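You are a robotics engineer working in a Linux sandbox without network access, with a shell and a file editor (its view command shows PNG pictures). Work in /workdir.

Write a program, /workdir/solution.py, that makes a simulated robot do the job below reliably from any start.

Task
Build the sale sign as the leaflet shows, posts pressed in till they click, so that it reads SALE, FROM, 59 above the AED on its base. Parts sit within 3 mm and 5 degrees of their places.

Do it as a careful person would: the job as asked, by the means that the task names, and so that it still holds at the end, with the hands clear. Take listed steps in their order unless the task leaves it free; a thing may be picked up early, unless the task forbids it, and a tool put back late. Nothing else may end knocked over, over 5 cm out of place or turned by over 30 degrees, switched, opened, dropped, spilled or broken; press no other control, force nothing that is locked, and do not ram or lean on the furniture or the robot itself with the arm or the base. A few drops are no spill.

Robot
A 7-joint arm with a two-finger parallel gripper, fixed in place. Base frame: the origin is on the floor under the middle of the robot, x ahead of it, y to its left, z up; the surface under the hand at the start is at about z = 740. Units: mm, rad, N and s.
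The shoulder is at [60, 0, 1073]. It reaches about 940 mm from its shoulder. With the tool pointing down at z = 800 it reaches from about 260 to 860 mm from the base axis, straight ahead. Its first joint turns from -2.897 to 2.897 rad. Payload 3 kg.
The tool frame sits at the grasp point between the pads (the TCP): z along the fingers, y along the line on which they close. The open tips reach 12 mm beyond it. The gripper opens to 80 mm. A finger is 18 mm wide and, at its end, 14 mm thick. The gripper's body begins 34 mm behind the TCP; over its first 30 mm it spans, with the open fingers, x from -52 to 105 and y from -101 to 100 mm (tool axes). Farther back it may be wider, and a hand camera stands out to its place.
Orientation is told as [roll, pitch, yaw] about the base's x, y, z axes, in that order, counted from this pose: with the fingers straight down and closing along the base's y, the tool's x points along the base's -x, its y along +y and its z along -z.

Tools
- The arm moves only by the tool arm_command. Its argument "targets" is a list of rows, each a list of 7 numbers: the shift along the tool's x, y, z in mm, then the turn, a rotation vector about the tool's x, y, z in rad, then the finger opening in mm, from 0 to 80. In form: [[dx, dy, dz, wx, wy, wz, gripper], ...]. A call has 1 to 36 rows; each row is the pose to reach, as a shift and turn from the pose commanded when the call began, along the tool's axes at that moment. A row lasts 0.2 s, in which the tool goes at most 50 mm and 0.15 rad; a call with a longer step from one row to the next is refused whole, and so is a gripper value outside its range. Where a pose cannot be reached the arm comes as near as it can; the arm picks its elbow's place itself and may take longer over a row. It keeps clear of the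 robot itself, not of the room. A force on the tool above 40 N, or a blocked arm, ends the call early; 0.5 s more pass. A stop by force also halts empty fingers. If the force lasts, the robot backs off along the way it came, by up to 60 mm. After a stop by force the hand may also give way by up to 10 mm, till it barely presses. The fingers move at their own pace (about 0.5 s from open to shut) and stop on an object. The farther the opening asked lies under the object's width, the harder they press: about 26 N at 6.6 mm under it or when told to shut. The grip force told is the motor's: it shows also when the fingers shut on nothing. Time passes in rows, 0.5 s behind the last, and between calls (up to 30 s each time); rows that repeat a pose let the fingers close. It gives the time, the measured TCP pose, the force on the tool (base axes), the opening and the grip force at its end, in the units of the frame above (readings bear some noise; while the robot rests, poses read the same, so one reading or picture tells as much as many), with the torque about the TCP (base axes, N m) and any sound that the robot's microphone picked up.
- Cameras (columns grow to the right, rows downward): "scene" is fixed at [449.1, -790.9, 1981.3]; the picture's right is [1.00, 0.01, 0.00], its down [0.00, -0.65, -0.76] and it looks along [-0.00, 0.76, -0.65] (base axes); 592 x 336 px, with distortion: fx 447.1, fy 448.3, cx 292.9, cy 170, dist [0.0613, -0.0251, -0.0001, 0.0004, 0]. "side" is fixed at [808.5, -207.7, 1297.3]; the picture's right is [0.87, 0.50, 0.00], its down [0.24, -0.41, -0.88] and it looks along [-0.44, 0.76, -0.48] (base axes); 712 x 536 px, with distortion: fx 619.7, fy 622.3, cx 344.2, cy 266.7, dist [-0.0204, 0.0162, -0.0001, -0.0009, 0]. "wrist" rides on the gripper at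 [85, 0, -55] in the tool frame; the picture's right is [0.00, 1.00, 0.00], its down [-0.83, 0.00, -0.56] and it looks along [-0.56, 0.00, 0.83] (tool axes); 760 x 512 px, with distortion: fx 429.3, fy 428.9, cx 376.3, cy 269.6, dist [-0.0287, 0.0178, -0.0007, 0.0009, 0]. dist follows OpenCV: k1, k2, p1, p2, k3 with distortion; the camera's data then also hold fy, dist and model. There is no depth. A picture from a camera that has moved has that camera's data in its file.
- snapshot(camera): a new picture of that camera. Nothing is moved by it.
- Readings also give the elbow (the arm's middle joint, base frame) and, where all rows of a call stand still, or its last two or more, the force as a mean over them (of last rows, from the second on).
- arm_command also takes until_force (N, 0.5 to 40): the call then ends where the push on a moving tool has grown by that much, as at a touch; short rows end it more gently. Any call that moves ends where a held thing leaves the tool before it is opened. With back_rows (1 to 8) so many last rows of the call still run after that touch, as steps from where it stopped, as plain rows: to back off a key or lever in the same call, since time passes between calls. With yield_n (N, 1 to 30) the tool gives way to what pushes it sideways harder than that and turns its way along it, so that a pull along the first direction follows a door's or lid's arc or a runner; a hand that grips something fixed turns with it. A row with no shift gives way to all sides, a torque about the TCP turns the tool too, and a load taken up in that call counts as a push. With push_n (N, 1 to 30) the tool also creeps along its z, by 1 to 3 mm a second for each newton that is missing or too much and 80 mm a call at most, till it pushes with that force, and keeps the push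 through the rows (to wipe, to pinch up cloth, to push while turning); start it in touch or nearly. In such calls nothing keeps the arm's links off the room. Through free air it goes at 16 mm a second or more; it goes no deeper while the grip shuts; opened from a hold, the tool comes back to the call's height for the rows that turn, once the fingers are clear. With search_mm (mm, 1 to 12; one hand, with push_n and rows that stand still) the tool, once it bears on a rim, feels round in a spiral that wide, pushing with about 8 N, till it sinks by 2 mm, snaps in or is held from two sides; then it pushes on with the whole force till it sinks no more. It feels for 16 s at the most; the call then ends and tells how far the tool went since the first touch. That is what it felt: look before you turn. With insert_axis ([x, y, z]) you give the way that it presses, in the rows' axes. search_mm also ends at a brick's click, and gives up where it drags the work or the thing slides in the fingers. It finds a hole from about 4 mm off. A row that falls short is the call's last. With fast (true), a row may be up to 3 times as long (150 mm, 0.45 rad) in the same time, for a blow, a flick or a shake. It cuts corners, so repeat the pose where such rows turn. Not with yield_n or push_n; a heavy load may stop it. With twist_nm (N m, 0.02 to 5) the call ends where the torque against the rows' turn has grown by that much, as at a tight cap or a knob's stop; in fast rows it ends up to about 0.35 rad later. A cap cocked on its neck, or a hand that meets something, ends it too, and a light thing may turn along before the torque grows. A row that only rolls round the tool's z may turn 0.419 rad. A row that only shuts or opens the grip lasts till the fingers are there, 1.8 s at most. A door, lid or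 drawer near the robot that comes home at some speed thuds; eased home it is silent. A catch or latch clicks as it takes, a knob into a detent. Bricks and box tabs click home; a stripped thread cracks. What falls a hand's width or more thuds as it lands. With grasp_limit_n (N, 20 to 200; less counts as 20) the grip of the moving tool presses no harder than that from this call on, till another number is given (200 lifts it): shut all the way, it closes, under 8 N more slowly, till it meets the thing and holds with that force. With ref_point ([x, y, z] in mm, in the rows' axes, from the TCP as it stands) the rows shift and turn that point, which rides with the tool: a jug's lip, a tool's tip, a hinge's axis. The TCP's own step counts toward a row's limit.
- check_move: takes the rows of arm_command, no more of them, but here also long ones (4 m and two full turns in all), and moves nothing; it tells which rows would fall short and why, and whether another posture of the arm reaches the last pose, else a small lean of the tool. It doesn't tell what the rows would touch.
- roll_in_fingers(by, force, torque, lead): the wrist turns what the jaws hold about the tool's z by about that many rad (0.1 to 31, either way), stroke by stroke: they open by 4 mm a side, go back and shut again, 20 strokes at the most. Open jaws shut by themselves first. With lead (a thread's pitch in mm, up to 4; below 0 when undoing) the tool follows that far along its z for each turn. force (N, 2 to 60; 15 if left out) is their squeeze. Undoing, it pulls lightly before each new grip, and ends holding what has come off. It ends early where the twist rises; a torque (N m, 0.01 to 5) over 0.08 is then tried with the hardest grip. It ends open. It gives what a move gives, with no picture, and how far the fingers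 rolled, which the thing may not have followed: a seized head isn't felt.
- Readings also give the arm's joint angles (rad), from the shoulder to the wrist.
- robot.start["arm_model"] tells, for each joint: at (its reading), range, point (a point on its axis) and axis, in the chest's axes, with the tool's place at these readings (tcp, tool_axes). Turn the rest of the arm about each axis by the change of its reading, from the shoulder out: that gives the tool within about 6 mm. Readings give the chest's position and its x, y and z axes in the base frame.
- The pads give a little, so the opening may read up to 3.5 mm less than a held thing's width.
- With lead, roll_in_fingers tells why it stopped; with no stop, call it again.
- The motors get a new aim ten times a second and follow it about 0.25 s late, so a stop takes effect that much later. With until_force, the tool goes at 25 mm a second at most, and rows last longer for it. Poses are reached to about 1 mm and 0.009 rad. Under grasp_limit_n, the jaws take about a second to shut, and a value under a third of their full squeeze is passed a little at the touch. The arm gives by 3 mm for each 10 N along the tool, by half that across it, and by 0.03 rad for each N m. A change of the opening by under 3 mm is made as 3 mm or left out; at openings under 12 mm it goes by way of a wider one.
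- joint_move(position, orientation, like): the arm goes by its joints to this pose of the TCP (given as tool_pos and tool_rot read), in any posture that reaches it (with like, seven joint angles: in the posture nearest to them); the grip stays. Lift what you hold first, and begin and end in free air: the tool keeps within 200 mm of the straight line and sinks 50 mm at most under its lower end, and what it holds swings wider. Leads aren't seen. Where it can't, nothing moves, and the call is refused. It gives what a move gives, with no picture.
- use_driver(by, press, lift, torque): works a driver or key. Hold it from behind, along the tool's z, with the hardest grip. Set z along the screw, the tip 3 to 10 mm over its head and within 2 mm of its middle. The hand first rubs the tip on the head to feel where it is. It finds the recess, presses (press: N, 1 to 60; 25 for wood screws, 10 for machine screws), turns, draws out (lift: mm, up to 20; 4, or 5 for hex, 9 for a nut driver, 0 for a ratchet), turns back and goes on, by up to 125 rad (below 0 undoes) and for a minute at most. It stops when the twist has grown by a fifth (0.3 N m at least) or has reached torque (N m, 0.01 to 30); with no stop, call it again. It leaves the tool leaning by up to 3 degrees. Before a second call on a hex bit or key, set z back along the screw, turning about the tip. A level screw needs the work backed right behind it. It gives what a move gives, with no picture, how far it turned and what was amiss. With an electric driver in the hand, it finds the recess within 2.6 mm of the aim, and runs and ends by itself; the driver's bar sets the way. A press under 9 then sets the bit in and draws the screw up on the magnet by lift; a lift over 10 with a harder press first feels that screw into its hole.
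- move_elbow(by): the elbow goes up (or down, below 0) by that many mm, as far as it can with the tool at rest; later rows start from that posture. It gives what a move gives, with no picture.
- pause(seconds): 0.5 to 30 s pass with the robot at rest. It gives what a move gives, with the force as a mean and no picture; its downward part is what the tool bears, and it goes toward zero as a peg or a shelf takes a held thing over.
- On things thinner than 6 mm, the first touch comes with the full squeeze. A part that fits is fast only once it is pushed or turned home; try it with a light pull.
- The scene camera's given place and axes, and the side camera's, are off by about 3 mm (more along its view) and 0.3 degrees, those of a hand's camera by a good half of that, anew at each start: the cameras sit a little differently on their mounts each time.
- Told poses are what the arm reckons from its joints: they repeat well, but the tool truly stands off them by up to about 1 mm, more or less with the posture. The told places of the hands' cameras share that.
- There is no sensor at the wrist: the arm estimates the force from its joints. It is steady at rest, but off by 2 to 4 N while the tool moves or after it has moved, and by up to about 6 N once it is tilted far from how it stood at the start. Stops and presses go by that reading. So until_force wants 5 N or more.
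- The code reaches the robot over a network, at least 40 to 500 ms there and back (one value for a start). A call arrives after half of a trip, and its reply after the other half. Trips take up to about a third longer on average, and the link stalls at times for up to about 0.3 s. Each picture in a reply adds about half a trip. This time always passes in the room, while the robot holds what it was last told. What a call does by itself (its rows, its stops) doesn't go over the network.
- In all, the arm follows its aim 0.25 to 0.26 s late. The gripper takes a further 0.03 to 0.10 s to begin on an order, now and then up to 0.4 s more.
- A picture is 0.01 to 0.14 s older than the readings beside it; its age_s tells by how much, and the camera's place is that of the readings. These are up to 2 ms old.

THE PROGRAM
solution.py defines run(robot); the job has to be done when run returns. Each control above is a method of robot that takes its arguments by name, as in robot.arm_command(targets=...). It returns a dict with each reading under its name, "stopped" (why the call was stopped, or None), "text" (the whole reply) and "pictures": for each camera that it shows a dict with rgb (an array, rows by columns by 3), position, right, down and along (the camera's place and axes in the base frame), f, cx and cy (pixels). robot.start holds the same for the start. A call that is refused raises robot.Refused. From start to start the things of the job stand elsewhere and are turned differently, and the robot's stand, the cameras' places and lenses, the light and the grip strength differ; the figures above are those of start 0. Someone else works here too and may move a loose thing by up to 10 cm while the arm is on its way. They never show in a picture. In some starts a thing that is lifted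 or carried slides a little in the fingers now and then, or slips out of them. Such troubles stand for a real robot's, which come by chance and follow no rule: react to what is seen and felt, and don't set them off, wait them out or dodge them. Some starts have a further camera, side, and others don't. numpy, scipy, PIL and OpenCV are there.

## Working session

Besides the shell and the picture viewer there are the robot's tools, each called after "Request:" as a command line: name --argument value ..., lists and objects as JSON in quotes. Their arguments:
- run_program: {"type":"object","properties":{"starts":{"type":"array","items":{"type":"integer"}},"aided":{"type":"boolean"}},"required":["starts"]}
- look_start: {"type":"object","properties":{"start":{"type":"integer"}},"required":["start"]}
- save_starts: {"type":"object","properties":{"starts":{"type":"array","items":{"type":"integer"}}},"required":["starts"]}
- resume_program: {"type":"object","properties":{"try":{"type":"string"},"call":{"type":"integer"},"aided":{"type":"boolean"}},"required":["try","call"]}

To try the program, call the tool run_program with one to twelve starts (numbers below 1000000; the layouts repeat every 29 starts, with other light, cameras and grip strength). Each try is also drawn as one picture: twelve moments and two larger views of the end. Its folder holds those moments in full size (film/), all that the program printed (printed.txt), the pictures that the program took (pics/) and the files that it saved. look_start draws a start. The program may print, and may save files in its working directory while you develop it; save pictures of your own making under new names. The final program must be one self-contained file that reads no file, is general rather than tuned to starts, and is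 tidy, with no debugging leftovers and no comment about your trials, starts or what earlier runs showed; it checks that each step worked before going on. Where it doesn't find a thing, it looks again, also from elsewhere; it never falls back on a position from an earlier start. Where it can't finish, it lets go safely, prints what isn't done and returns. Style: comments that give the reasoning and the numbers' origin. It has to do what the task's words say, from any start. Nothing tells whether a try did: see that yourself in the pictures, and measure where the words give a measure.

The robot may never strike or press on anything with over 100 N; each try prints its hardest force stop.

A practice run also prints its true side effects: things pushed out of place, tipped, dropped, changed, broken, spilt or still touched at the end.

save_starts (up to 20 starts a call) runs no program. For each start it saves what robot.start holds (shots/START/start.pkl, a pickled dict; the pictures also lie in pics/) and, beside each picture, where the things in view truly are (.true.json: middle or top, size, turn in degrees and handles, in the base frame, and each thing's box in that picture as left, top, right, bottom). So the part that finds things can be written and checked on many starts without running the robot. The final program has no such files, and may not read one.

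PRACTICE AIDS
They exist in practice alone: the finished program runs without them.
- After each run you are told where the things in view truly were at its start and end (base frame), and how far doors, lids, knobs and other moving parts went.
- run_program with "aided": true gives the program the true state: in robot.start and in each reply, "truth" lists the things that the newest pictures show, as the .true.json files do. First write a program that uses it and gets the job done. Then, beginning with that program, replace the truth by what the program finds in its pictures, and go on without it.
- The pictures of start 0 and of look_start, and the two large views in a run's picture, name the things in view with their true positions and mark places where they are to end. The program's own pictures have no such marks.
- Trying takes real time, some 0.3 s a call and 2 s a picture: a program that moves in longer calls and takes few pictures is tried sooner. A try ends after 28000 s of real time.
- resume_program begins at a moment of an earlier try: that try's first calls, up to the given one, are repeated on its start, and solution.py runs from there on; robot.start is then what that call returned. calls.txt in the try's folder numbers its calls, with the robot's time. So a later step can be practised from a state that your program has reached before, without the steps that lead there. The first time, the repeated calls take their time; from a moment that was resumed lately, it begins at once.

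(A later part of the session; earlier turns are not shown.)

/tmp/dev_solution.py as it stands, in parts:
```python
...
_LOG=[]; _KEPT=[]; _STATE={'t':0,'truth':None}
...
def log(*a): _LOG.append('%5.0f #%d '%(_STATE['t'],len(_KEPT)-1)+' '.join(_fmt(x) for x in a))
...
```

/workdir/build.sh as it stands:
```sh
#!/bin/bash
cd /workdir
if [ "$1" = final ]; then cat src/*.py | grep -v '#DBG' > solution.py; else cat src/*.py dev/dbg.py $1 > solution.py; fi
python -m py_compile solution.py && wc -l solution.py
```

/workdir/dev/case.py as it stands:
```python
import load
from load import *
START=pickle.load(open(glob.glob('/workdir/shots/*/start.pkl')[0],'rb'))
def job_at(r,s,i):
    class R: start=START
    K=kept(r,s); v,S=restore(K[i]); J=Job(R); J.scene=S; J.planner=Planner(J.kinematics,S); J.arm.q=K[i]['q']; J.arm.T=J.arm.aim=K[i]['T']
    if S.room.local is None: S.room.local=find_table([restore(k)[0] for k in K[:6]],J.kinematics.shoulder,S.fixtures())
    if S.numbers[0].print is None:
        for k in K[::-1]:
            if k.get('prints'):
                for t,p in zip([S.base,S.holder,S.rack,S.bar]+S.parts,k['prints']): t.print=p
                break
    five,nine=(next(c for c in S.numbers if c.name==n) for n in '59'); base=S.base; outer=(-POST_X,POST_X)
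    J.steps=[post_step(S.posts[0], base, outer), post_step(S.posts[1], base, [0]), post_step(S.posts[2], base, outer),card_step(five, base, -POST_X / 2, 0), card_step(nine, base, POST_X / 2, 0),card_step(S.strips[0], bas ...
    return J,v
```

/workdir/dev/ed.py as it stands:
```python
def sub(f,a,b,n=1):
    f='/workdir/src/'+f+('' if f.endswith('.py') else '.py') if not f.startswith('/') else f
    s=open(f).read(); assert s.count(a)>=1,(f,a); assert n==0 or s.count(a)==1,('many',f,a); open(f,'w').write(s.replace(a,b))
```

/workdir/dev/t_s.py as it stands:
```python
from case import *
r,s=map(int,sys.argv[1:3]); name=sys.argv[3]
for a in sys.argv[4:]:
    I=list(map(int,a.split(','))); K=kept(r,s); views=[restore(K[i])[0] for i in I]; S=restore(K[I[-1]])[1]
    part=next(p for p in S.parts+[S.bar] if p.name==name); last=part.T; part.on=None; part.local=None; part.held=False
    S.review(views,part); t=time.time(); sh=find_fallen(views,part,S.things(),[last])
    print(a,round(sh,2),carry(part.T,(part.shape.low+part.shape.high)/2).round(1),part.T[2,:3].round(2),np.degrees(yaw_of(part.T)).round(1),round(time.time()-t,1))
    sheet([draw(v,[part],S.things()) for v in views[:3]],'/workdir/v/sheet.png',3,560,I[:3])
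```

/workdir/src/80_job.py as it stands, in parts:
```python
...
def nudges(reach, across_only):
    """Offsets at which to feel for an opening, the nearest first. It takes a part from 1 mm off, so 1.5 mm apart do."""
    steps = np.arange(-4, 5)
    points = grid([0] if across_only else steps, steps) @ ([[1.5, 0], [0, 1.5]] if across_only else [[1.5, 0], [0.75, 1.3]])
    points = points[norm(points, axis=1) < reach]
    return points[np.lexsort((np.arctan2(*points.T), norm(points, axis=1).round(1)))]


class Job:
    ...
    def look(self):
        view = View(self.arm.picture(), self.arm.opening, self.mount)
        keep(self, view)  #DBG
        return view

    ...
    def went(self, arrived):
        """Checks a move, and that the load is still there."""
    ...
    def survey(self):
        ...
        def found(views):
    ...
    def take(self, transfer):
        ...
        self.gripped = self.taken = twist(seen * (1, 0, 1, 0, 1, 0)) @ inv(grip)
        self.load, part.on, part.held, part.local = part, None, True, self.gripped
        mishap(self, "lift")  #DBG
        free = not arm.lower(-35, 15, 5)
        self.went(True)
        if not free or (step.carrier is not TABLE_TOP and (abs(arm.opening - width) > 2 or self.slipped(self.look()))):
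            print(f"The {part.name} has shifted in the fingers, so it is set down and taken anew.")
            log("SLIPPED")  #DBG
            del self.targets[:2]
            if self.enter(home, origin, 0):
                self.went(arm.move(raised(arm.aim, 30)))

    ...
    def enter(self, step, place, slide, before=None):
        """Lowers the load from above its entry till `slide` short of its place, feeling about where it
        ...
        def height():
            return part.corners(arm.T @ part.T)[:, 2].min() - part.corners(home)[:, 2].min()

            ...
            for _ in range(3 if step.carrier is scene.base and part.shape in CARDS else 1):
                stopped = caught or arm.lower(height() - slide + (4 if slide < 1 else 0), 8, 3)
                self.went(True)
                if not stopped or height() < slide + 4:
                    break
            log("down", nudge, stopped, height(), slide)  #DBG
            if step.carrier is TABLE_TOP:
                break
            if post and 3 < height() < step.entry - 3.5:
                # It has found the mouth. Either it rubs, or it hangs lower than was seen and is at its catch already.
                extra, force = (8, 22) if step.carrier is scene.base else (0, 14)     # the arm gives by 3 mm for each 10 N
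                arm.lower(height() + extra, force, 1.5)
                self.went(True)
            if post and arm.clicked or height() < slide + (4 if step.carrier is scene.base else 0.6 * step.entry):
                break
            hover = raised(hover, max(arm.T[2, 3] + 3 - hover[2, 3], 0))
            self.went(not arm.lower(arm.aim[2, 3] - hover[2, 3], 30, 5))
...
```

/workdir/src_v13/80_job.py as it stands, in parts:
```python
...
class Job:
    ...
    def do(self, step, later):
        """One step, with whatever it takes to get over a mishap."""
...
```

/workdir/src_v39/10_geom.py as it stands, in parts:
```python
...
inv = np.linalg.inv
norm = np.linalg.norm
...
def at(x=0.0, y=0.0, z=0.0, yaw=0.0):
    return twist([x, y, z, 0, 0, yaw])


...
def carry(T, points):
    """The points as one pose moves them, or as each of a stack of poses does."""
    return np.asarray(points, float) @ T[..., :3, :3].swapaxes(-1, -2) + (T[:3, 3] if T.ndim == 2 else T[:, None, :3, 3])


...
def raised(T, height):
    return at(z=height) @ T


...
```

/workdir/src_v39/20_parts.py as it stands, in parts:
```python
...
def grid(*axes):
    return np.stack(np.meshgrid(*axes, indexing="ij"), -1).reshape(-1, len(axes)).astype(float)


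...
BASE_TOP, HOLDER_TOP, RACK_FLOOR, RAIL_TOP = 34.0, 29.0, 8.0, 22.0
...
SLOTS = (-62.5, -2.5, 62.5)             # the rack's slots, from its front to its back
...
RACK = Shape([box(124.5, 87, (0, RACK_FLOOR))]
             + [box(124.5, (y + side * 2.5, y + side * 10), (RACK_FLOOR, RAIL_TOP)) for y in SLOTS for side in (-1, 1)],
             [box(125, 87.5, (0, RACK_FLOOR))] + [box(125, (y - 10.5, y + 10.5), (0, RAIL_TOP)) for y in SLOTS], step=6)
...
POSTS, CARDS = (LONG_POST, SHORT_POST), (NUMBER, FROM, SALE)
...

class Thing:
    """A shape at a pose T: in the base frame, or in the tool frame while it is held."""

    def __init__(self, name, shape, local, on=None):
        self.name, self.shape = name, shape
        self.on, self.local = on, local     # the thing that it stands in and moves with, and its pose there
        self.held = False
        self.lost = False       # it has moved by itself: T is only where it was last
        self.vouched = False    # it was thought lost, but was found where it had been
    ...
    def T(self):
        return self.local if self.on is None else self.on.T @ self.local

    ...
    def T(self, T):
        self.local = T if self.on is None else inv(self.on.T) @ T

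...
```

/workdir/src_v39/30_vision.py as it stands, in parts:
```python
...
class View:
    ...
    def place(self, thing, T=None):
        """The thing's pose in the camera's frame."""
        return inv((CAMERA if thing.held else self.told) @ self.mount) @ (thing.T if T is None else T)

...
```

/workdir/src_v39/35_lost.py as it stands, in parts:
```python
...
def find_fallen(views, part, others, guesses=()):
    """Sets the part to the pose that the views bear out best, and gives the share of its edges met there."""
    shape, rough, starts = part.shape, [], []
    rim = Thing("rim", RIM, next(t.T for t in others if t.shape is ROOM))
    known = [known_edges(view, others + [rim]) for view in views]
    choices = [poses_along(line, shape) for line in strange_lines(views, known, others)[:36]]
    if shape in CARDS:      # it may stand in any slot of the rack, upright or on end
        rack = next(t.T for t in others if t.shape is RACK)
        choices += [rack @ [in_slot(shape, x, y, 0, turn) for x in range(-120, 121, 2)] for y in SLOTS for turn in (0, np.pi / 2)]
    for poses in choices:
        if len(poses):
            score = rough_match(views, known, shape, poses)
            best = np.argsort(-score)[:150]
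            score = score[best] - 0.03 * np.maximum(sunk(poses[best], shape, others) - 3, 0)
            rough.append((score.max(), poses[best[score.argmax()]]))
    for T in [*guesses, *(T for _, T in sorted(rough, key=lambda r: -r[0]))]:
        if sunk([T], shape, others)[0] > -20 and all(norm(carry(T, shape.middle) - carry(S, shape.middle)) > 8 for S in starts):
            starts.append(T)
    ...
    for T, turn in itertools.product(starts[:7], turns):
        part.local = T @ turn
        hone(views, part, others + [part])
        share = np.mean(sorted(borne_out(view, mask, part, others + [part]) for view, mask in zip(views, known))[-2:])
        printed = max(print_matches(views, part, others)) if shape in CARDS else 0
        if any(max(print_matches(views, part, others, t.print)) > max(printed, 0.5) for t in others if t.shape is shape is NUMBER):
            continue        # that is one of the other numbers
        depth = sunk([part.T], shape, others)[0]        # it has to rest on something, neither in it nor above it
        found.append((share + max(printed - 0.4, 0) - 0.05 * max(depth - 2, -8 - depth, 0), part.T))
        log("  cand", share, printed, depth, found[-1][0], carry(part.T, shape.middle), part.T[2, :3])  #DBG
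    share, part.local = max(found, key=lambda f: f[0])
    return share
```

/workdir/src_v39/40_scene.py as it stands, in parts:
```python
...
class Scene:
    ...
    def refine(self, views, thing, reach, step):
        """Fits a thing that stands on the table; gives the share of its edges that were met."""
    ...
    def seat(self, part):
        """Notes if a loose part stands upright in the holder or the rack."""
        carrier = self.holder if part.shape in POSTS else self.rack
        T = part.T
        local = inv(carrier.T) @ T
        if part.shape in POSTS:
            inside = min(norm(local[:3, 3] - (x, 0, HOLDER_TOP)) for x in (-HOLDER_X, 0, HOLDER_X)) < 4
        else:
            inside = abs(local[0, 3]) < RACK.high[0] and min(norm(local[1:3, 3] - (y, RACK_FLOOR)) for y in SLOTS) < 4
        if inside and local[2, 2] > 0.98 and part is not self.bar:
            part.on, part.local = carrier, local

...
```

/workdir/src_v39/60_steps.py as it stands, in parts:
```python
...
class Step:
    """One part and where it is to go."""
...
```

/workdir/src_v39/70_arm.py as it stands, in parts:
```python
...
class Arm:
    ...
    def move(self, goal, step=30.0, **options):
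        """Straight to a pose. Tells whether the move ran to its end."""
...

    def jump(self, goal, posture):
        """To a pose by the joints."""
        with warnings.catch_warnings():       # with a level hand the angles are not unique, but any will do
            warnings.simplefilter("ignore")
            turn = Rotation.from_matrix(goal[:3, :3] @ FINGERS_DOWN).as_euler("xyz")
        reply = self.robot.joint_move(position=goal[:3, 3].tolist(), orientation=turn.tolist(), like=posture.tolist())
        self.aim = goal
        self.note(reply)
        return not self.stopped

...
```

```bash
cd /workdir/dev; cat > e.py <<'EOF'
from ed import sub
sub('70_arm','''    def jump(self, goal, posture):''','''    def feel(self, reach, force):
        """Feels round on a rim in a spiral this wide, and goes in where it sinks."""
        self.move(self.aim, push_n=force, search_mm=reach, insert_axis=(-self.aim[2, :3]).tolist())
        self.aim = self.T

    def jump(self, goal, posture):''')
sub('80_job','''    """Offsets at which to feel for an opening, the nearest first. It takes a part from 1 mm off, so 1.5 mm apart do."""
    steps = np.arange(-4, 5)
    points = grid([0] if across_only else steps, steps) @ ([[1.5, 0], [0, 1.5]] if across_only else [[1.5, 0], [0.75, 1.3]])
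''','''    """Offsets at which to feel for an opening, the nearest first. A socket or a groove takes a part from
    1 mm off, so 1.5 mm apart do; the rack's slots have sharp rims and only about 1 mm of play."""
    steps = np.arange(-4, 5)
    points = grid([0], 0.9 * steps) if across_only else grid(steps, steps) @ [[1.5, 0], [0.75, 1.3]]
''')
sub('80_job','''            if post and 3 < height() < step.entry - 3.5:''','''            if step.carrier is scene.rack and number % 4 == 0 and height() > 0.6 * step.entry and arm.opening < 10:
                arm.feel(4, 8)      # also finds a slot that is a little askew; a card held by its edges would only swing
                self.went(True)
                log("felt", height(), arm.stopped)  #DBG
            if post and 3 < height() < step.entry - 3.5:''')
sub('80_job','''            del self.targets[:2]
''','''            self.targets[:3] = self.targets[2], self.targets[0]
''')
sub('20_parts','''class Thing:''','''def slotted(shape, local):
    """Whether a card at this pose in the rack's frame stands in a slot, on any of its edges."""
    corners = carry(local, grid(*shape.hull[0].T))
    foot = corners[np.argsort(corners[:, 2])[:4]]
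    return (abs(local[1, 1]) > 0.98 and abs(foot[:, 0].mean()) < RACK.high[0]
            and min(norm(foot.mean(0)[1:] - (y, RACK_FLOOR)) for y in SLOTS) < 4)


class Thing:''')
sub('40_scene','''            inside = abs(local[0, 3]) < RACK.high[0] and min(norm(local[1:3, 3] - (y, RACK_FLOOR)) for y in SLOTS) < 4
''','''            inside = slotted(part.shape, local)
''')
sub('35_lost','''    if shape in CARDS:      # it may stand in any slot of the rack, upright or on end
        rack = next(t.T for t in others if t.shape is RACK)
''','''    rack = next(t.T for t in others if t.shape is RACK)
    if shape in CARDS:      # it may stand in any slot of the rack, upright or on end
''')
sub('35_lost','''        found.append((share + max(printed - 0.4, 0) - 0.05 * max(depth - 2, -8 - depth, 0), part.T))
''','''        share += 0.12 * (shape in CARDS and slotted(shape, inv(rack) @ part.T))       # there the rails hide its lower edge
        found.append((share + max(printed - 0.4, 0) - 0.05 * max(depth - 2, -8 - depth, 0), part.T))
''')
EOF
python e.py; python t_s.py 43 118 FROM 116,117,118 200,201,202; cat mkres.py
```

```text
116,117,118 0.94 [113.8 690.  767.6] [-0.  0.  1.] -38.6 5.5
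200,201,202 0.83 [122.3 690.9 767.5] [-0. -0.  1.] 140.9 4.9
# writes /tmp/r.py: a dev-only run() that takes up a logged try at picture i, for use with resume_program
import sys,pickle,base64,glob
r,s,i=map(int,sys.argv[1:4]); K=pickle.load(open(glob.glob(f'/workdir/runs/{r:03d}_start{s}')[0]+'/kept.pkl','rb')); k=dict(K[i]); k.pop('pic'); k.pop('truth')
k['prints']=next((x['prints'] for x in K[::-1] if x.get('prints')),None)
start=pickle.load(open(glob.glob('/workdir/shots/*/start.pkl')[0],'rb'))
open('/tmp/r.py','w').write('''
import base64
_K=_pk.loads(base64.b64decode(%r))
def _survey(self):
    k=_K; S=self.scene; every=[S.base,S.holder,S.rack,S.bar]+S.parts
    for t,(n,on,local,held) in zip(every,k['state']): t.name,t.on,t.local,t.held=n,None if on is None else every[on],local,False
    S.leaflet=Thing('leaflet',LEAFLET,k['leaflet'][1]); S.room.local=k['room']; self.mount=k['mount']
    for t,p in zip(every,k.get('prints') or []): t.print=p
    for t,f in zip(every,k['flags']): t.lost,t.read=f
    self.done=[t for t in every if t.on is S.base]; self.arm.grip=0.0 if self.arm.opening<2 else self.arm.opening
    return True
Job.survey=_survey; Job.read_cards=Job.arrange=lambda self: True
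_adv=Job.advance
Job.advance=lambda self,step,later: step.part in self.done or _adv(self,step,later)
_PLAN.update(%s)
'''%(base64.b64encode(pickle.dumps(k)),sys.argv[4] if len(sys.argv)>4 else ''))
```

```bash
cd /workdir; python dev/mkres.py 43 118 63; cat >> /tmp/r.py <<'EOF'
def run(robot):
    job=Job(robot); job.survey(); S=job.scene; arm=job.arm; arm.grip=0.0
    part=S.strips[0]; part.held=True; job.load=part; job.gripped=job.taken=part.local
    home=Step(part,S.rack,[],[],14); place=at(10,SLOTS[0],RACK_FLOOR)
    arm.jaws=lambda o: None; job.unload=lambda *a: None
    top=raised(arm.T,40)
    for yaw,y in ((0,0),(0.008,1.2),(-0.008,-1.2),(0.012,-0.8),(-0.012,0.8),(0,2.2),(0.006,-2.2),(0.015,0),(-0.015,0)):
        arm.move(top); view=job.look(); S.refine([view],S.rack,6,1)
        goal=raised(S.rack.T@place@at(0,y,0,yaw),20)
        arm.move(goal@inv(part.T),5); t=_STATE['t']; n=len(_LOG)
        ok=job.enter(home,place,0)
        print(yaw,y,ok,round(_STATE['t']-t),[l.split(' ',4)[-1][:28] for l in _LOG[n:] if '!!' not in l],S.rack.T[:2,3].round(1))
        arm.move(raised(arm.aim,25))
EOF
./build.sh /tmp/r.py
```

```text
2416 solution.py
```

Request:
resume_program --try "runs/043_start118" --call 239

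```text
start 118: the program ran to its end; ended at 543 s after 52 calls; force stops 0; side effects: sign from is still touched; picture: runs/047_start118/film.png
truly, at the start (base frame, mm): sign base middle [386.0, 454.0, 757.0], turned -79.0 degrees; number nine card middle [237.0, 832.0, 798.0], turned -38.0 degrees; number five card middle [370.0, 727.0, 798.0], turned -38.0 degrees; red word strip middle [234.0, 675.0, 768.0], turned -38.0 degrees; white word strip middle [271.0, 722.0, 773.0], turned -38.0 degrees; black top bar middle [701.0, 601.0, 748.0], turned 147.0 degrees; long post middle [676.0, 370.0, 862.0], turned -74.0 degrees; short post middle [660.0, 428.0, 809.0], turned -74.0 degrees; long post middle [693.0, 312.0, 862.0], turned -74.0 degrees; card rack middle [265.0, 730.0, 751.0], turned -38.0 degrees; number three card middle [304.0, 779.0, 798.0], turned -38.0 degrees
truly, at the end (base frame, mm): sign base middle [386.0, 454.0, 757.0], turned -79.0 degrees; number nine card middle [394.0, 414.0, 824.0], turned -79.0 degrees; number five card middle [378.0, 495.0, 824.0], turned -79.0 degrees; red word strip middle [203.0, 614.0, 792.0], turned -37.0 degrees; white word strip middle [238.0, 663.0, 773.0], turned -37.0 degrees; black top bar middle [665.0, 550.0, 748.0], turned 164.0 degrees; long post middle [402.0, 374.0, 868.0], turned 101.0 degrees; short post middle [386.0, 454.0, 814.0], turned -79.0 degrees; long post middle [370.0, 534.0, 868.0], turned 101.0 degrees; card rack middle [231.0, 671.0, 751.0], turned -38.0 degrees; number three card middle [270.0, 721.0, 798.0], turned -38.0 degrees
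0 0 True 3 ['down [0.00 0.00] True 3.03 0'] [237.2 672.4]
0.008 1.2 True 4 ['down [0.00 0.00] True 15.73 ', 'felt 2.05 stopped in row 1: '] [237.1 672.3]
-0.008 -1.2 True 7 ['down [0.00 0.00] True 16.23 ', 'felt 2.61 stopped in row 1: '] [236.9 672. ]
0.012 -0.8 True 3 ['down [0.00 0.00] True 2.51 0'] [236.8 672.1]
-0.012 0.8 True 5 ['down [0.00 0.00] True 16.83 ', 'felt 2.63 stopped in row 1: '] [236.1 671.4]
0 2.2 True 7 ['down [0.00 0.00] True 16.53 ', 'felt 2.53 stopped in row 1: '] [235.8 670.3]
0.006 -2.2 True 7 ['down [0.00 0.00] True 16.53 ', 'felt 2.30 stopped in row 1: '] [235.1 669.1]
0.015 0 True 20 ['down [0.00 0.00] True 14.66 ', 'felt 2.15 None'] [234.5 668.7]
-0.015 0 True 9 ['down [0.00 0.00] True 16.10 ', 'felt 2.07 stopped in row 1: '] [230.7 669.9]
```

```bash
cd /workdir; ls; ls runs | tail -20; cat build.sh; diff -r src src_v39 | head -200
```

```text
__pycache__
build.sh
cases
chk.py
chk2.py
dev
lib0.py
pics
runs
shots
solution.py
src
src_v13
src_v29
src_v30
src_v36
src_v39
src_wip
start0
v
040_start104
040_start111
041_start104
042_start104
043_start112
043_start113
043_start114
043_start115
043_start116
043_start117
043_start118
043_start119
043_start120
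043_start121
043_start122
043_start123
044_start118
045_start118
046_start118
047_start118
#!/bin/bash
cd /workdir
if [ "$1" = final ]; then cat src/*.py | grep -v '#DBG' > solution.py; else cat src/*.py dev/dbg.py $1 > solution.py; fi
python -m py_compile solution.py && wc -l solution.py
diff -r src/20_parts.py src_v39/20_parts.py
103,110d102
< def slotted(shape, local):
<     """Whether a card at this pose in the rack's frame stands in a slot, on any of its edges."""
<     corners = carry(local, grid(*shape.hull[0].T))
<     foot = corners[np.argsort(corners[:, 2])[:4]]
<     return (abs(local[1, 1]) > 0.98 and abs(foot[:, 0].mean()) < RACK.high[0]
<             and min(norm(foot.mean(0)[1:] - (y, RACK_FLOOR)) for y in SLOTS) < 4)
< 
< 
diff -r src/35_lost.py src_v39/35_lost.py
160d159
<     rack = next(t.T for t in others if t.shape is RACK)
161a161
>         rack = next(t.T for t in others if t.shape is RACK)
186d185
<         share += 0.12 * (shape in CARDS and slotted(shape, inv(rack) @ part.T))       # there the rails hide its lower edge
diff -r src/40_scene.py src_v39/40_scene.py
173c173
<             inside = slotted(part.shape, local)
---
>             inside = abs(local[0, 3]) < RACK.high[0] and min(norm(local[1:3, 3] - (y, RACK_FLOOR)) for y in SLOTS) < 4
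diff -r src/70_arm.py src_v39/70_arm.py
51,55d50
<     def feel(self, reach, force):
<         """Feels round on a rim in a spiral this wide, and goes in where it sinks."""
<         self.move(self.aim, push_n=force, search_mm=reach, insert_axis=(-self.aim[2, :3]).tolist())
<         self.aim = self.T
< 
diff -r src/80_job.py src_v39/80_job.py
6,7c6
<     """Offsets at which to feel for an opening, the nearest first. A socket or a groove takes a part from
<     1 mm off, so 1.5 mm apart do; the rack's slots have sharp rims and only about 1 mm of play."""
---
>     """Offsets at which to feel for an opening, the nearest first. It takes a part from 1 mm off, so 1.5 mm apart do."""
9c8
<     points = grid([0], 0.9 * steps) if across_only else grid(steps, steps) @ [[1.5, 0], [0.75, 1.3]]
---
>     points = grid([0] if across_only else steps, steps) @ ([[1.5, 0], [0, 1.5]] if across_only else [[1.5, 0], [0.75, 1.3]])
414c413
<             self.targets[:3] = self.targets[2], self.targets[0]
---
>             del self.targets[:2]
480c479
<             caught = False
---
>             touched = False
483c482
<                 caught = arm.lower(height() - step.entry + PROBE, 8, 3)
---
>                 touched = arm.lower(height() - step.entry + PROBE, 8, 3)
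488,494c487,489
<             # A card that runs in its grooves may rub hard enough to stop the hand; it then only has to go on.
<             for _ in range(3 if step.carrier is scene.base and part.shape in CARDS else 1):
<                 stopped = caught or arm.lower(height() - slide + (4 if slide < 1 else 0), 8, 3)
<                 self.went(True)
<                 if not stopped or height() < slide + 4:
<                     break
<             log("down", nudge, stopped, height(), slide)  #DBG
---
>             touched = touched or arm.lower(height() - slide + (4 if slide < 1 else 0), 8, 3)
>             self.went(True)
>             log("down", nudge, touched, height(), slide)  #DBG
497,500d491
<             if step.carrier is scene.rack and number % 4 == 0 and height() > 0.6 * step.entry and arm.opening < 10:
<                 arm.feel(4, 8)      # also finds a slot that is a little askew; a card held by its edges would only swing
<                 self.went(True)
<                 log("felt", height(), arm.stopped)  #DBG
```

```bash
cd /workdir; ./build.sh final; python dev/lint.py; ./build.sh; cat dev/sum.sh; cat dev/brief.sh
```

```text
2294 solution.py
unused def run 2286
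longest [138, 138, 138, 139, 139, 139, 144, 146]
2388 solution.py
#!/bin/bash
# key lines of the logs of a run
for d in /workdir/runs/$(printf %03d $1)_start${2:-*}; do echo "--- $(basename $d)"; grep -E "FORCED|TROUBLE|GIVEUP|SLIPPED| lies | slide |rss|opening|found again| plan (table|card|post)" $d/log.txt | cut -c1-${3:-130}; done
#!/bin/bash
# log without routine lines; runs of 'down' lines are thinned
grep -v " way \| check \|  cand\| truth " /workdir/runs/$(printf %03d $1)_start$2/log.txt | sed -n "/== ${3:-first}/,/== ${4:-XXX}/p" | awk '/ down /{n++; if(n>2 && n%12) next; print; next} {if($0!~/!!/) n=0; print}' | cut -c1-${5:-120}
```

Request:
run_program --starts '[124,125,126,127,128,129,130,131,132,133,134,135]'

```text
start 124: the program ran to its end; ended at 538 s after 259 calls; force stops 0; side effects: none; picture: runs/048_start124/film.png
truly, at the start (base frame, mm): sign base middle [435.0, 482.0, 757.0], turned 108.0 degrees; number nine card middle [160.0, 843.0, 798.0], turned -34.0 degrees; number five card middle [301.0, 748.0, 798.0], turned -34.0 degrees; red word strip middle [169.0, 686.0, 768.0], turned -34.0 degrees; white word strip middle [202.0, 736.0, 773.0], turned -34.0 degrees; black top bar middle [569.0, 591.0, 748.0], turned -52.0 degrees; long post middle [663.0, 370.0, 862.0], turned -49.0 degrees; short post middle [624.0, 416.0, 809.0], turned -49.0 degrees; long post middle [702.0, 324.0, 862.0], turned -49.0 degrees
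truly, at the end (base frame, mm): sign base middle [435.0, 482.0, 757.0], turned 108.0 degrees; number nine card middle [422.0, 521.0, 824.0], turned 109.0 degrees; number five card middle [449.0, 443.0, 824.0], turned 109.0 degrees; red word strip middle [435.0, 483.0, 894.0], turned 109.0 degrees; white word strip middle [436.0, 482.0, 939.0], turned 109.0 degrees; black top bar middle [436.0, 482.0, 974.0], turned -71.0 degrees; long post middle [461.0, 405.0, 868.0], turned 109.0 degrees; short post middle [435.0, 482.0, 814.0], turned -72.0 degrees; long post middle [409.0, 560.0, 868.0], turned 109.0 degrees; sale sign leaflet middle [720.0, 733.0, 873.0], turned -52.0 degrees; post holder middle [663.0, 370.0, 754.0], turned -49.0 degrees
The sign is built.

start 125: the program ran to its end; ended at 428 s after 266 calls; force stops 0; side effects: none; picture: runs/048_start125/film.png
truly, at the start (base frame, mm): sign base middle [416.0, 340.0, 757.0], turned -54.0 degrees; number nine card middle [313.0, 830.0, 798.0], turned -38.0 degrees; number five card middle [447.0, 726.0, 798.0], turned -38.0 degrees; red word strip middle [312.0, 673.0, 768.0], turned -38.0 degrees; white word strip middle [348.0, 720.0, 773.0], turned -38.0 degrees; black top bar middle [530.0, 486.0, 748.0], turned -66.0 degrees; long post middle [663.0, 291.0, 862.0], turned -35.0 degrees; short post middle [614.0, 326.0, 809.0], turned -35.0 degrees; long post middle [711.0, 256.0, 862.0], turned -35.0 degrees
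truly, at the end (base frame, mm): sign base middle [416.0, 340.0, 757.0], turned -54.0 degrees; number nine card middle [440.0, 307.0, 824.0], turned -55.0 degrees; number five card middle [393.0, 373.0, 824.0], turned -54.0 degrees; red word strip middle [417.0, 340.0, 894.0], turned -54.0 degrees; white word strip middle [416.0, 341.0, 939.0], turned -54.0 degrees; black top bar middle [416.0, 340.0, 974.0], turned 125.0 degrees; long post middle [369.0, 406.0, 868.0], turned 126.0 degrees; short post middle [416.0, 340.0, 814.0], turned 126.0 degrees; long post middle [464.0, 274.0, 868.0], turned -54.0 degrees
The sign is built.

start 126: the program ran to its end; ended at 491 s after 263 calls; force stops 0; side effects: none; picture: runs/048_start126/film.png
truly, at the start (base frame, mm): sign base middle [393.0, 443.0, 757.0], turned -145.0 degrees; number nine card middle [279.0, 773.0, 798.0], turned -61.0 degrees; number five card middle [362.0, 625.0, 798.0], turned -61.0 degrees; red word strip middle [216.0, 629.0, 768.0], turned -61.0 degrees; white word strip middle [269.0, 659.0, 773.0], turned -61.0 degrees; black top bar middle [524.0, 278.0, 748.0], turned 118.0 degrees; long post middle [662.0, 402.0, 862.0], turned -40.0 degrees; short post middle [616.0, 441.0, 809.0], turned -40.0 degrees; long post middle [708.0, 364.0, 862.0], turned -40.0 degrees; post holder middle [662.0, 402.0, 754.0], turned -40.0 degrees
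truly, at the end (base frame, mm): sign base middle [393.0, 443.0, 757.0], turned -145.0 degrees; number nine card middle [359.0, 419.0, 824.0], turned -145.0 degrees; number five card middle [426.0, 465.0, 824.0], turned -145.0 degrees; red word strip middle [393.0, 442.0, 894.0], turned -145.0 degrees; white word strip middle [392.0, 442.0, 939.0], turned -145.0 degrees; black top bar middle [393.0, 443.0, 974.0], turned -145.0 degrees; long post middle [460.0, 489.0, 868.0], turned -145.0 degrees; short post middle [393.0, 443.0, 814.0], turned 35.0 degrees; long post middle [326.0, 396.0, 868.0], turned -145.0 degrees; number three card middle [321.0, 699.0, 798.0], turned -61.0 degrees; card rack middle [266.0, 668.0, 751.0], turned -61.0 degrees
Trying again: the top bar is not where it was.
The sign is built.

start 127: the program ran to its end; ended at 470 s after 235 calls; force stops 0; side effects: none; picture: runs/048_start127/film.png
truly, at the start (base frame, mm): sign base middle [505.0, 512.0, 757.0], turned 75.0 degrees; number nine card middle [220.0, 736.0, 798.0], turned -46.0 degrees; number five card middle [338.0, 613.0, 798.0], turned -46.0 degrees; red word strip middle [195.0, 581.0, 768.0], turned -46.0 degrees; white word strip middle [239.0, 622.0, 773.0], turned -46.0 degrees; black top bar middle [544.0, 209.0, 748.0], turned 126.0 degrees; long post middle [640.0, 309.0, 862.0], turned -33.0 degrees; short post middle [590.0, 342.0, 809.0], turned -33.0 degrees; long post middle [690.0, 276.0, 862.0], turned -33.0 degrees; post holder middle [640.0, 309.0, 754.0], turned -33.0 degrees
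truly, at the end (base frame, mm): sign base middle [505.0, 512.0, 757.0], turned 75.0 degrees; number nine card middle [516.0, 551.0, 824.0], turned 75.0 degrees; number five card middle [495.0, 473.0, 824.0], turned 75.0 degrees; red word strip middle [505.0, 512.0, 894.0], turned 75.0 degrees; white word strip middle [506.0, 512.0, 939.0], turned 75.0 degrees; black top bar middle [506.0, 512.0, 974.0], turned 75.0 degrees; long post middle [485.0, 433.0, 868.0], turned 75.0 degrees; short post middle [505.0, 512.0, 814.0], turned -105.0 degrees; long post middle [526.0, 591.0, 868.0], turned 75.0 degrees; sale sign leaflet middle [812.0, 606.0, 873.0], turned -46.0 degrees; post holder middle [640.0, 309.0, 754.0], turned -33.0 degrees
The sign is built.

start 128: the program ran to its end; ended at 384 s after 227 calls; force stops 0; side effects: none; picture: runs/048_start128/film.png
truly, at the start (base frame, mm): sign base middle [426.0, 486.0, 757.0], turned 26.0 degrees; number nine card middle [293.0, 792.0, 798.0], turned -63.0 degrees; number five card middle [370.0, 640.0, 798.0], turned -63.0 degrees; red word strip middle [224.0, 650.0, 768.0], turned -63.0 degrees; white word strip middle [278.0, 677.0, 773.0], turned -63.0 degrees; black top bar middle [571.0, 123.0, 748.0], turned -68.0 degrees; long post middle [624.0, 378.0, 862.0], turned -12.0 degrees; short post middle [565.0, 390.0, 809.0], turned -12.0 degrees; long post middle [683.0, 366.0, 862.0], turned -12.0 degrees; post holder middle [624.0, 378.0, 754.0], turned -12.0 degrees
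truly, at the end (base frame, mm): sign base middle [426.0, 486.0, 757.0], turned 26.0 degrees; number nine card middle [463.0, 505.0, 824.0], turned 26.0 degrees; number five card middle [389.0, 467.0, 824.0], turned 26.0 degrees; red word strip middle [425.0, 486.0, 894.0], turned 26.0 degrees; white word strip middle [427.0, 486.0, 939.0], turned 27.0 degrees; black top bar middle [426.0, 486.0, 974.0], turned -153.0 degrees; long post middle [353.0, 450.0, 868.0], turned 27.0 degrees; short post middle [426.0, 486.0, 814.0], turned -154.0 degrees; long post middle [499.0, 522.0, 868.0], turned 26.0 degrees; post holder middle [624.0, 378.0, 754.0], turned -12.0 degrees; sale sign leaflet middle [736.0, 572.0, 873.0], turned -50.0 degrees
The sign is built.

start 129: the program ran to its end; ended at 565 s after 312 calls; force stops 0; side effects: none; picture: runs/048_start129/film.png
truly, at the start (base frame, mm): sign base middle [449.0, 393.0, 757.0], turned -55.0 degrees; number nine card middle [386.0, 805.0, 798.0], turned -68.0 degrees; number five card middle [449.0, 647.0, 798.0], turned -68.0 degrees; red word strip middle [305.0, 670.0, 768.0], turned -68.0 degrees; white word strip middle [360.0, 692.0, 773.0], turned -68.0 degrees; black top bar middle [731.0, 519.0, 748.0], turned 119.0 degrees; long post middle [646.0, 428.0, 862.0], turned -63.0 degrees; short post middle [619.0, 481.0, 809.0], turned -63.0 degrees; long post middle [673.0, 374.0, 862.0], turned -63.0 degrees; card rack middle [359.0, 702.0, 751.0], turned -68.0 degrees
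truly, at the end (base frame, mm): sign base middle [449.0, 393.0, 757.0], turned -55.0 degrees; number nine card middle [472.0, 360.0, 824.0], turned -55.0 degrees; number five card middle [425.0, 427.0, 824.0], turned -55.0 degrees; red word strip middle [449.0, 393.0, 894.0], turned -55.0 degrees; white word strip middle [449.0, 393.0, 939.0], turned -55.0 degrees; black top bar middle [449.0, 393.0, 974.0], turned 125.0 degrees; long post middle [496.0, 326.0, 868.0], turned -55.0 degrees; short post middle [449.0, 393.0, 814.0], turned -54.0 degrees; long post middle [402.0, 459.0, 868.0], turned 125.0 degrees
The first long post has shifted in the fingers, so it is set down and taken anew.
The FROM has shifted in the fingers, so it is set down and taken anew.
The sign is built.

start 130: the program ran to its end; ended at 656 s after 312 calls; force stops 0; side effects: none; picture: runs/048_start130/film.png
truly, at the start (base frame, mm): sign base middle [400.0, 472.0, 757.0], turned -127.0 degrees; number nine card middle [285.0, 775.0, 798.0], turned -58.0 degrees; number five card middle [375.0, 630.0, 798.0], turned -58.0 degrees; red word strip middle [229.0, 628.0, 768.0], turned -58.0 degrees; white word strip middle [280.0, 660.0, 773.0], turned -58.0 degrees; black top bar middle [590.0, 597.0, 748.0], turned 119.0 degrees; long post middle [689.0, 302.0, 862.0], turned -24.0 degrees; short post middle [634.0, 326.0, 809.0], turned -24.0 degrees; long post middle [744.0, 277.0, 862.0], turned -24.0 degrees; number three card middle [330.0, 703.0, 798.0], turned -58.0 degrees; card rack middle [277.0, 670.0, 751.0], turned -58.0 degrees
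truly, at the end (base frame, mm): sign base middle [400.0, 472.0, 757.0], turned -127.0 degrees; number nine card middle [376.0, 440.0, 824.0], turned -127.0 degrees; number five card middle [424.0, 505.0, 824.0], turned -127.0 degrees; red word strip middle [400.0, 472.0, 894.0], turned -127.0 degrees; white word strip middle [400.0, 472.0, 939.0], turned -127.0 degrees; black top bar middle [400.0, 472.0, 974.0], turned 53.0 degrees; long post middle [351.0, 406.0, 868.0], turned -126.0 degrees; short post middle [400.0, 472.0, 814.0], turned -127.0 degrees; long post middle [448.0, 537.0, 868.0], turned -126.0 degrees; number three card middle [330.0, 703.0, 798.0], turned -58.0 degrees; card rack middle [277.0, 670.0, 751.0], turned -58.0 degrees
Trying again: the second long post slipped out of the fingers.
The sign is built.

start 131: the program ran to its end; ended at 419 s after 249 calls; force stops 0; side effects: none; picture: runs/048_start131/film.png
truly, at the start (base frame, mm): sign base middle [529.0, 409.0, 757.0], turned -99.0 degrees; number nine card middle [234.0, 632.0, 798.0], turned -28.0 degrees; number five card middle [384.0, 551.0, 798.0], turned -28.0 degrees; red word strip middle [258.0, 477.0, 768.0], turned -28.0 degrees; white word strip middle [287.0, 529.0, 773.0], turned -28.0 degrees; black top bar middle [548.0, 176.0, 748.0], turned 18.0 degrees; long post middle [752.0, 300.0, 862.0], turned -26.0 degrees; short post middle [698.0, 327.0, 809.0], turned -26.0 degrees; long post middle [806.0, 274.0, 862.0], turned -26.0 degrees
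truly, at the end (base frame, mm): sign base middle [529.0, 409.0, 757.0], turned -99.0 degrees; number nine card middle [523.0, 369.0, 824.0], turned -99.0 degrees; number five card middle [535.0, 449.0, 824.0], turned -99.0 degrees; red word strip middle [529.0, 409.0, 894.0], turned -99.0 degrees; white word strip middle [530.0, 409.0, 939.0], turned -99.0 degrees; black top bar middle [530.0, 409.0, 974.0], turned -99.0 degrees; long post middle [516.0, 328.0, 868.0], turned 80.0 degrees; short post middle [529.0, 409.0, 814.0], turned -99.0 degrees; long post middle [542.0, 490.0, 868.0], turned 80.0 degrees; number three card middle [309.0, 591.0, 798.0], turned -28.0 degrees; card rack middle [279.0, 536.0, 751.0], turned -28.0 degrees
The sign is built.

start 132: the program ran to its end; ended at 482 s after 267 calls; force stops 0; side effects: none; picture: runs/048_start132/film.png
truly, at the start (base frame, mm): sign base middle [422.0, 580.0, 757.0], turned 45.0 degrees; number nine card middle [121.0, 864.0, 798.0], turned -60.0 degrees; number five card middle [205.0, 716.0, 798.0], turned -60.0 degrees; red word strip middle [59.0, 719.0, 768.0], turned -60.0 degrees; white word strip middle [111.0, 749.0, 773.0], turned -60.0 degrees; black top bar middle [489.0, 383.0, 748.0], turned 20.0 degrees; long post middle [633.0, 518.0, 862.0], turned -25.0 degrees; short post middle [579.0, 544.0, 809.0], turned -25.0 degrees; long post middle [687.0, 493.0, 862.0], turned -25.0 degrees; number three card middle [163.0, 790.0, 798.0], turned -60.0 degrees
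truly, at the end (base frame, mm): sign base middle [422.0, 580.0, 757.0], turned 45.0 degrees; number nine card middle [451.0, 609.0, 824.0], turned 45.0 degrees; number five card middle [393.0, 551.0, 824.0], turned 45.0 degrees; red word strip middle [423.0, 580.0, 894.0], turned 45.0 degrees; white word strip middle [423.0, 580.0, 939.0], turned 45.0 degrees; black top bar middle [423.0, 580.0, 974.0], turned -136.0 degrees; long post middle [364.0, 523.0, 868.0], turned -135.0 degrees; short post middle [422.0, 580.0, 814.0], turned -135.0 degrees; long post middle [481.0, 637.0, 868.0], turned 44.0 degrees; post holder middle [633.0, 518.0, 754.0], turned -25.0 degrees; sale sign leaflet middle [717.0, 733.0, 873.0], turned -36.0 degrees
The sign is built.

start 133: the program ran to its end; ended at 421 s after 246 calls; force stops 0; side effects: none; picture: runs/048_start133/film.png
truly, at the start (base frame, mm): sign base middle [453.0, 474.0, 757.0], turned 85.0 degrees; number nine card middle [272.0, 790.0, 798.0], turned -38.0 degrees; number five card middle [407.0, 687.0, 798.0], turned -38.0 degrees; red word strip middle [271.0, 633.0, 768.0], turned -38.0 degrees; white word strip middle [307.0, 681.0, 773.0], turned -38.0 degrees; black top bar middle [409.0, 207.0, 748.0], turned 83.0 degrees; long post middle [731.0, 409.0, 862.0], turned -23.0 degrees; short post middle [676.0, 432.0, 809.0], turned -23.0 degrees; long post middle [786.0, 385.0, 862.0], turned -23.0 degrees; number three card middle [339.0, 739.0, 798.0], turned -38.0 degrees; card rack middle [301.0, 689.0, 751.0], turned -38.0 degrees
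truly, at the end (base frame, mm): sign base middle [453.0, 474.0, 757.0], turned 85.0 degrees; number nine card middle [457.0, 516.0, 824.0], turned 85.0 degrees; number five card middle [449.0, 435.0, 824.0], turned 85.0 degrees; red word strip middle [452.0, 474.0, 894.0], turned 85.0 degrees; white word strip middle [452.0, 475.0, 939.0], turned 85.0 degrees; black top bar middle [452.0, 474.0, 974.0], turned -95.0 degrees; long post middle [445.0, 393.0, 868.0], turned 85.0 degrees; short post middle [453.0, 474.0, 814.0], turned -95.0 degrees; long post middle [460.0, 556.0, 868.0], turned -96.0 degrees; sale sign leaflet middle [734.0, 683.0, 873.0], turned -47.0 degrees; post holder middle [731.0, 409.0, 754.0], turned -23.0 degrees
The sign is built.

start 134: the program ran to its end; ended at 464 s after 233 calls; force stops 0; side effects: none; picture: runs/048_start134/film.png
truly, at the start (base frame, mm): sign base middle [714.0, -7.0, 757.0], turned -55.0 degrees; number nine card middle [711.0, 403.0, 798.0], turned -87.0 degrees; number five card middle [719.0, 233.0, 798.0], turned -87.0 degrees; red word strip middle [590.0, 302.0, 768.0], turned -87.0 degrees; white word strip middle [650.0, 305.0, 773.0], turned -87.0 degrees; black top bar middle [520.0, -224.0, 748.0], turned -134.0 degrees; long post middle [804.0, -268.0, 862.0], turned -86.0 degrees; short post middle [799.0, -208.0, 809.0], turned -86.0 degrees; long post middle [808.0, -328.0, 862.0], turned -86.0 degrees
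truly, at the end (base frame, mm): sign base middle [714.0, -7.0, 757.0], turned -55.0 degrees; number nine card middle [737.0, -40.0, 824.0], turned -55.0 degrees; number five card middle [690.0, 27.0, 824.0], turned -56.0 degrees; red word strip middle [714.0, -7.0, 894.0], turned -55.0 degrees; white word strip middle [714.0, -7.0, 939.0], turned -55.0 degrees; black top bar middle [714.0, -7.0, 974.0], turned -55.0 degrees; long post middle [667.0, 60.0, 868.0], turned 125.0 degrees; short post middle [714.0, -7.0, 814.0], turned 125.0 degrees; long post middle [760.0, -74.0, 868.0], turned 125.0 degrees; post holder middle [803.0, -268.0, 754.0], turned -86.0 degrees
The sign is built.

start 135: the program ran to its end; ended at 451 s after 289 calls; force stops 0; side effects: none; picture: runs/048_start135/film.png
truly, at the start (base frame, mm): sign base middle [517.0, 633.0, 757.0], turned -45.0 degrees; number nine card middle [180.0, 838.0, 798.0], turned -43.0 degrees; number five card middle [306.0, 723.0, 798.0], turned -43.0 degrees; red word strip middle [166.0, 681.0, 768.0], turned -43.0 degrees; white word strip middle [207.0, 725.0, 773.0], turned -43.0 degrees; black top bar middle [380.0, 482.0, 748.0], turned 157.0 degrees; long post middle [689.0, 392.0, 862.0], turned -73.0 degrees; short post middle [672.0, 449.0, 809.0], turned -73.0 degrees; long post middle [707.0, 334.0, 862.0], turned -73.0 degrees
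truly, at the end (base frame, mm): sign base middle [515.0, 608.0, 757.0], turned -44.0 degrees; number nine card middle [544.0, 579.0, 824.0], turned -44.0 degrees; number five card middle [486.0, 636.0, 824.0], turned -44.0 degrees; red word strip middle [515.0, 608.0, 894.0], turned -44.0 degrees; white word strip middle [515.0, 608.0, 939.0], turned -44.0 degrees; black top bar middle [515.0, 607.0, 974.0], turned -45.0 degrees; long post middle [456.0, 665.0, 868.0], turned 136.0 degrees; short post middle [515.0, 608.0, 814.0], turned 136.0 degrees; long post middle [573.0, 551.0, 868.0], turned -44.0 degrees; number three card middle [242.0, 760.0, 798.0], turned -43.0 degrees
The sign is built.
```

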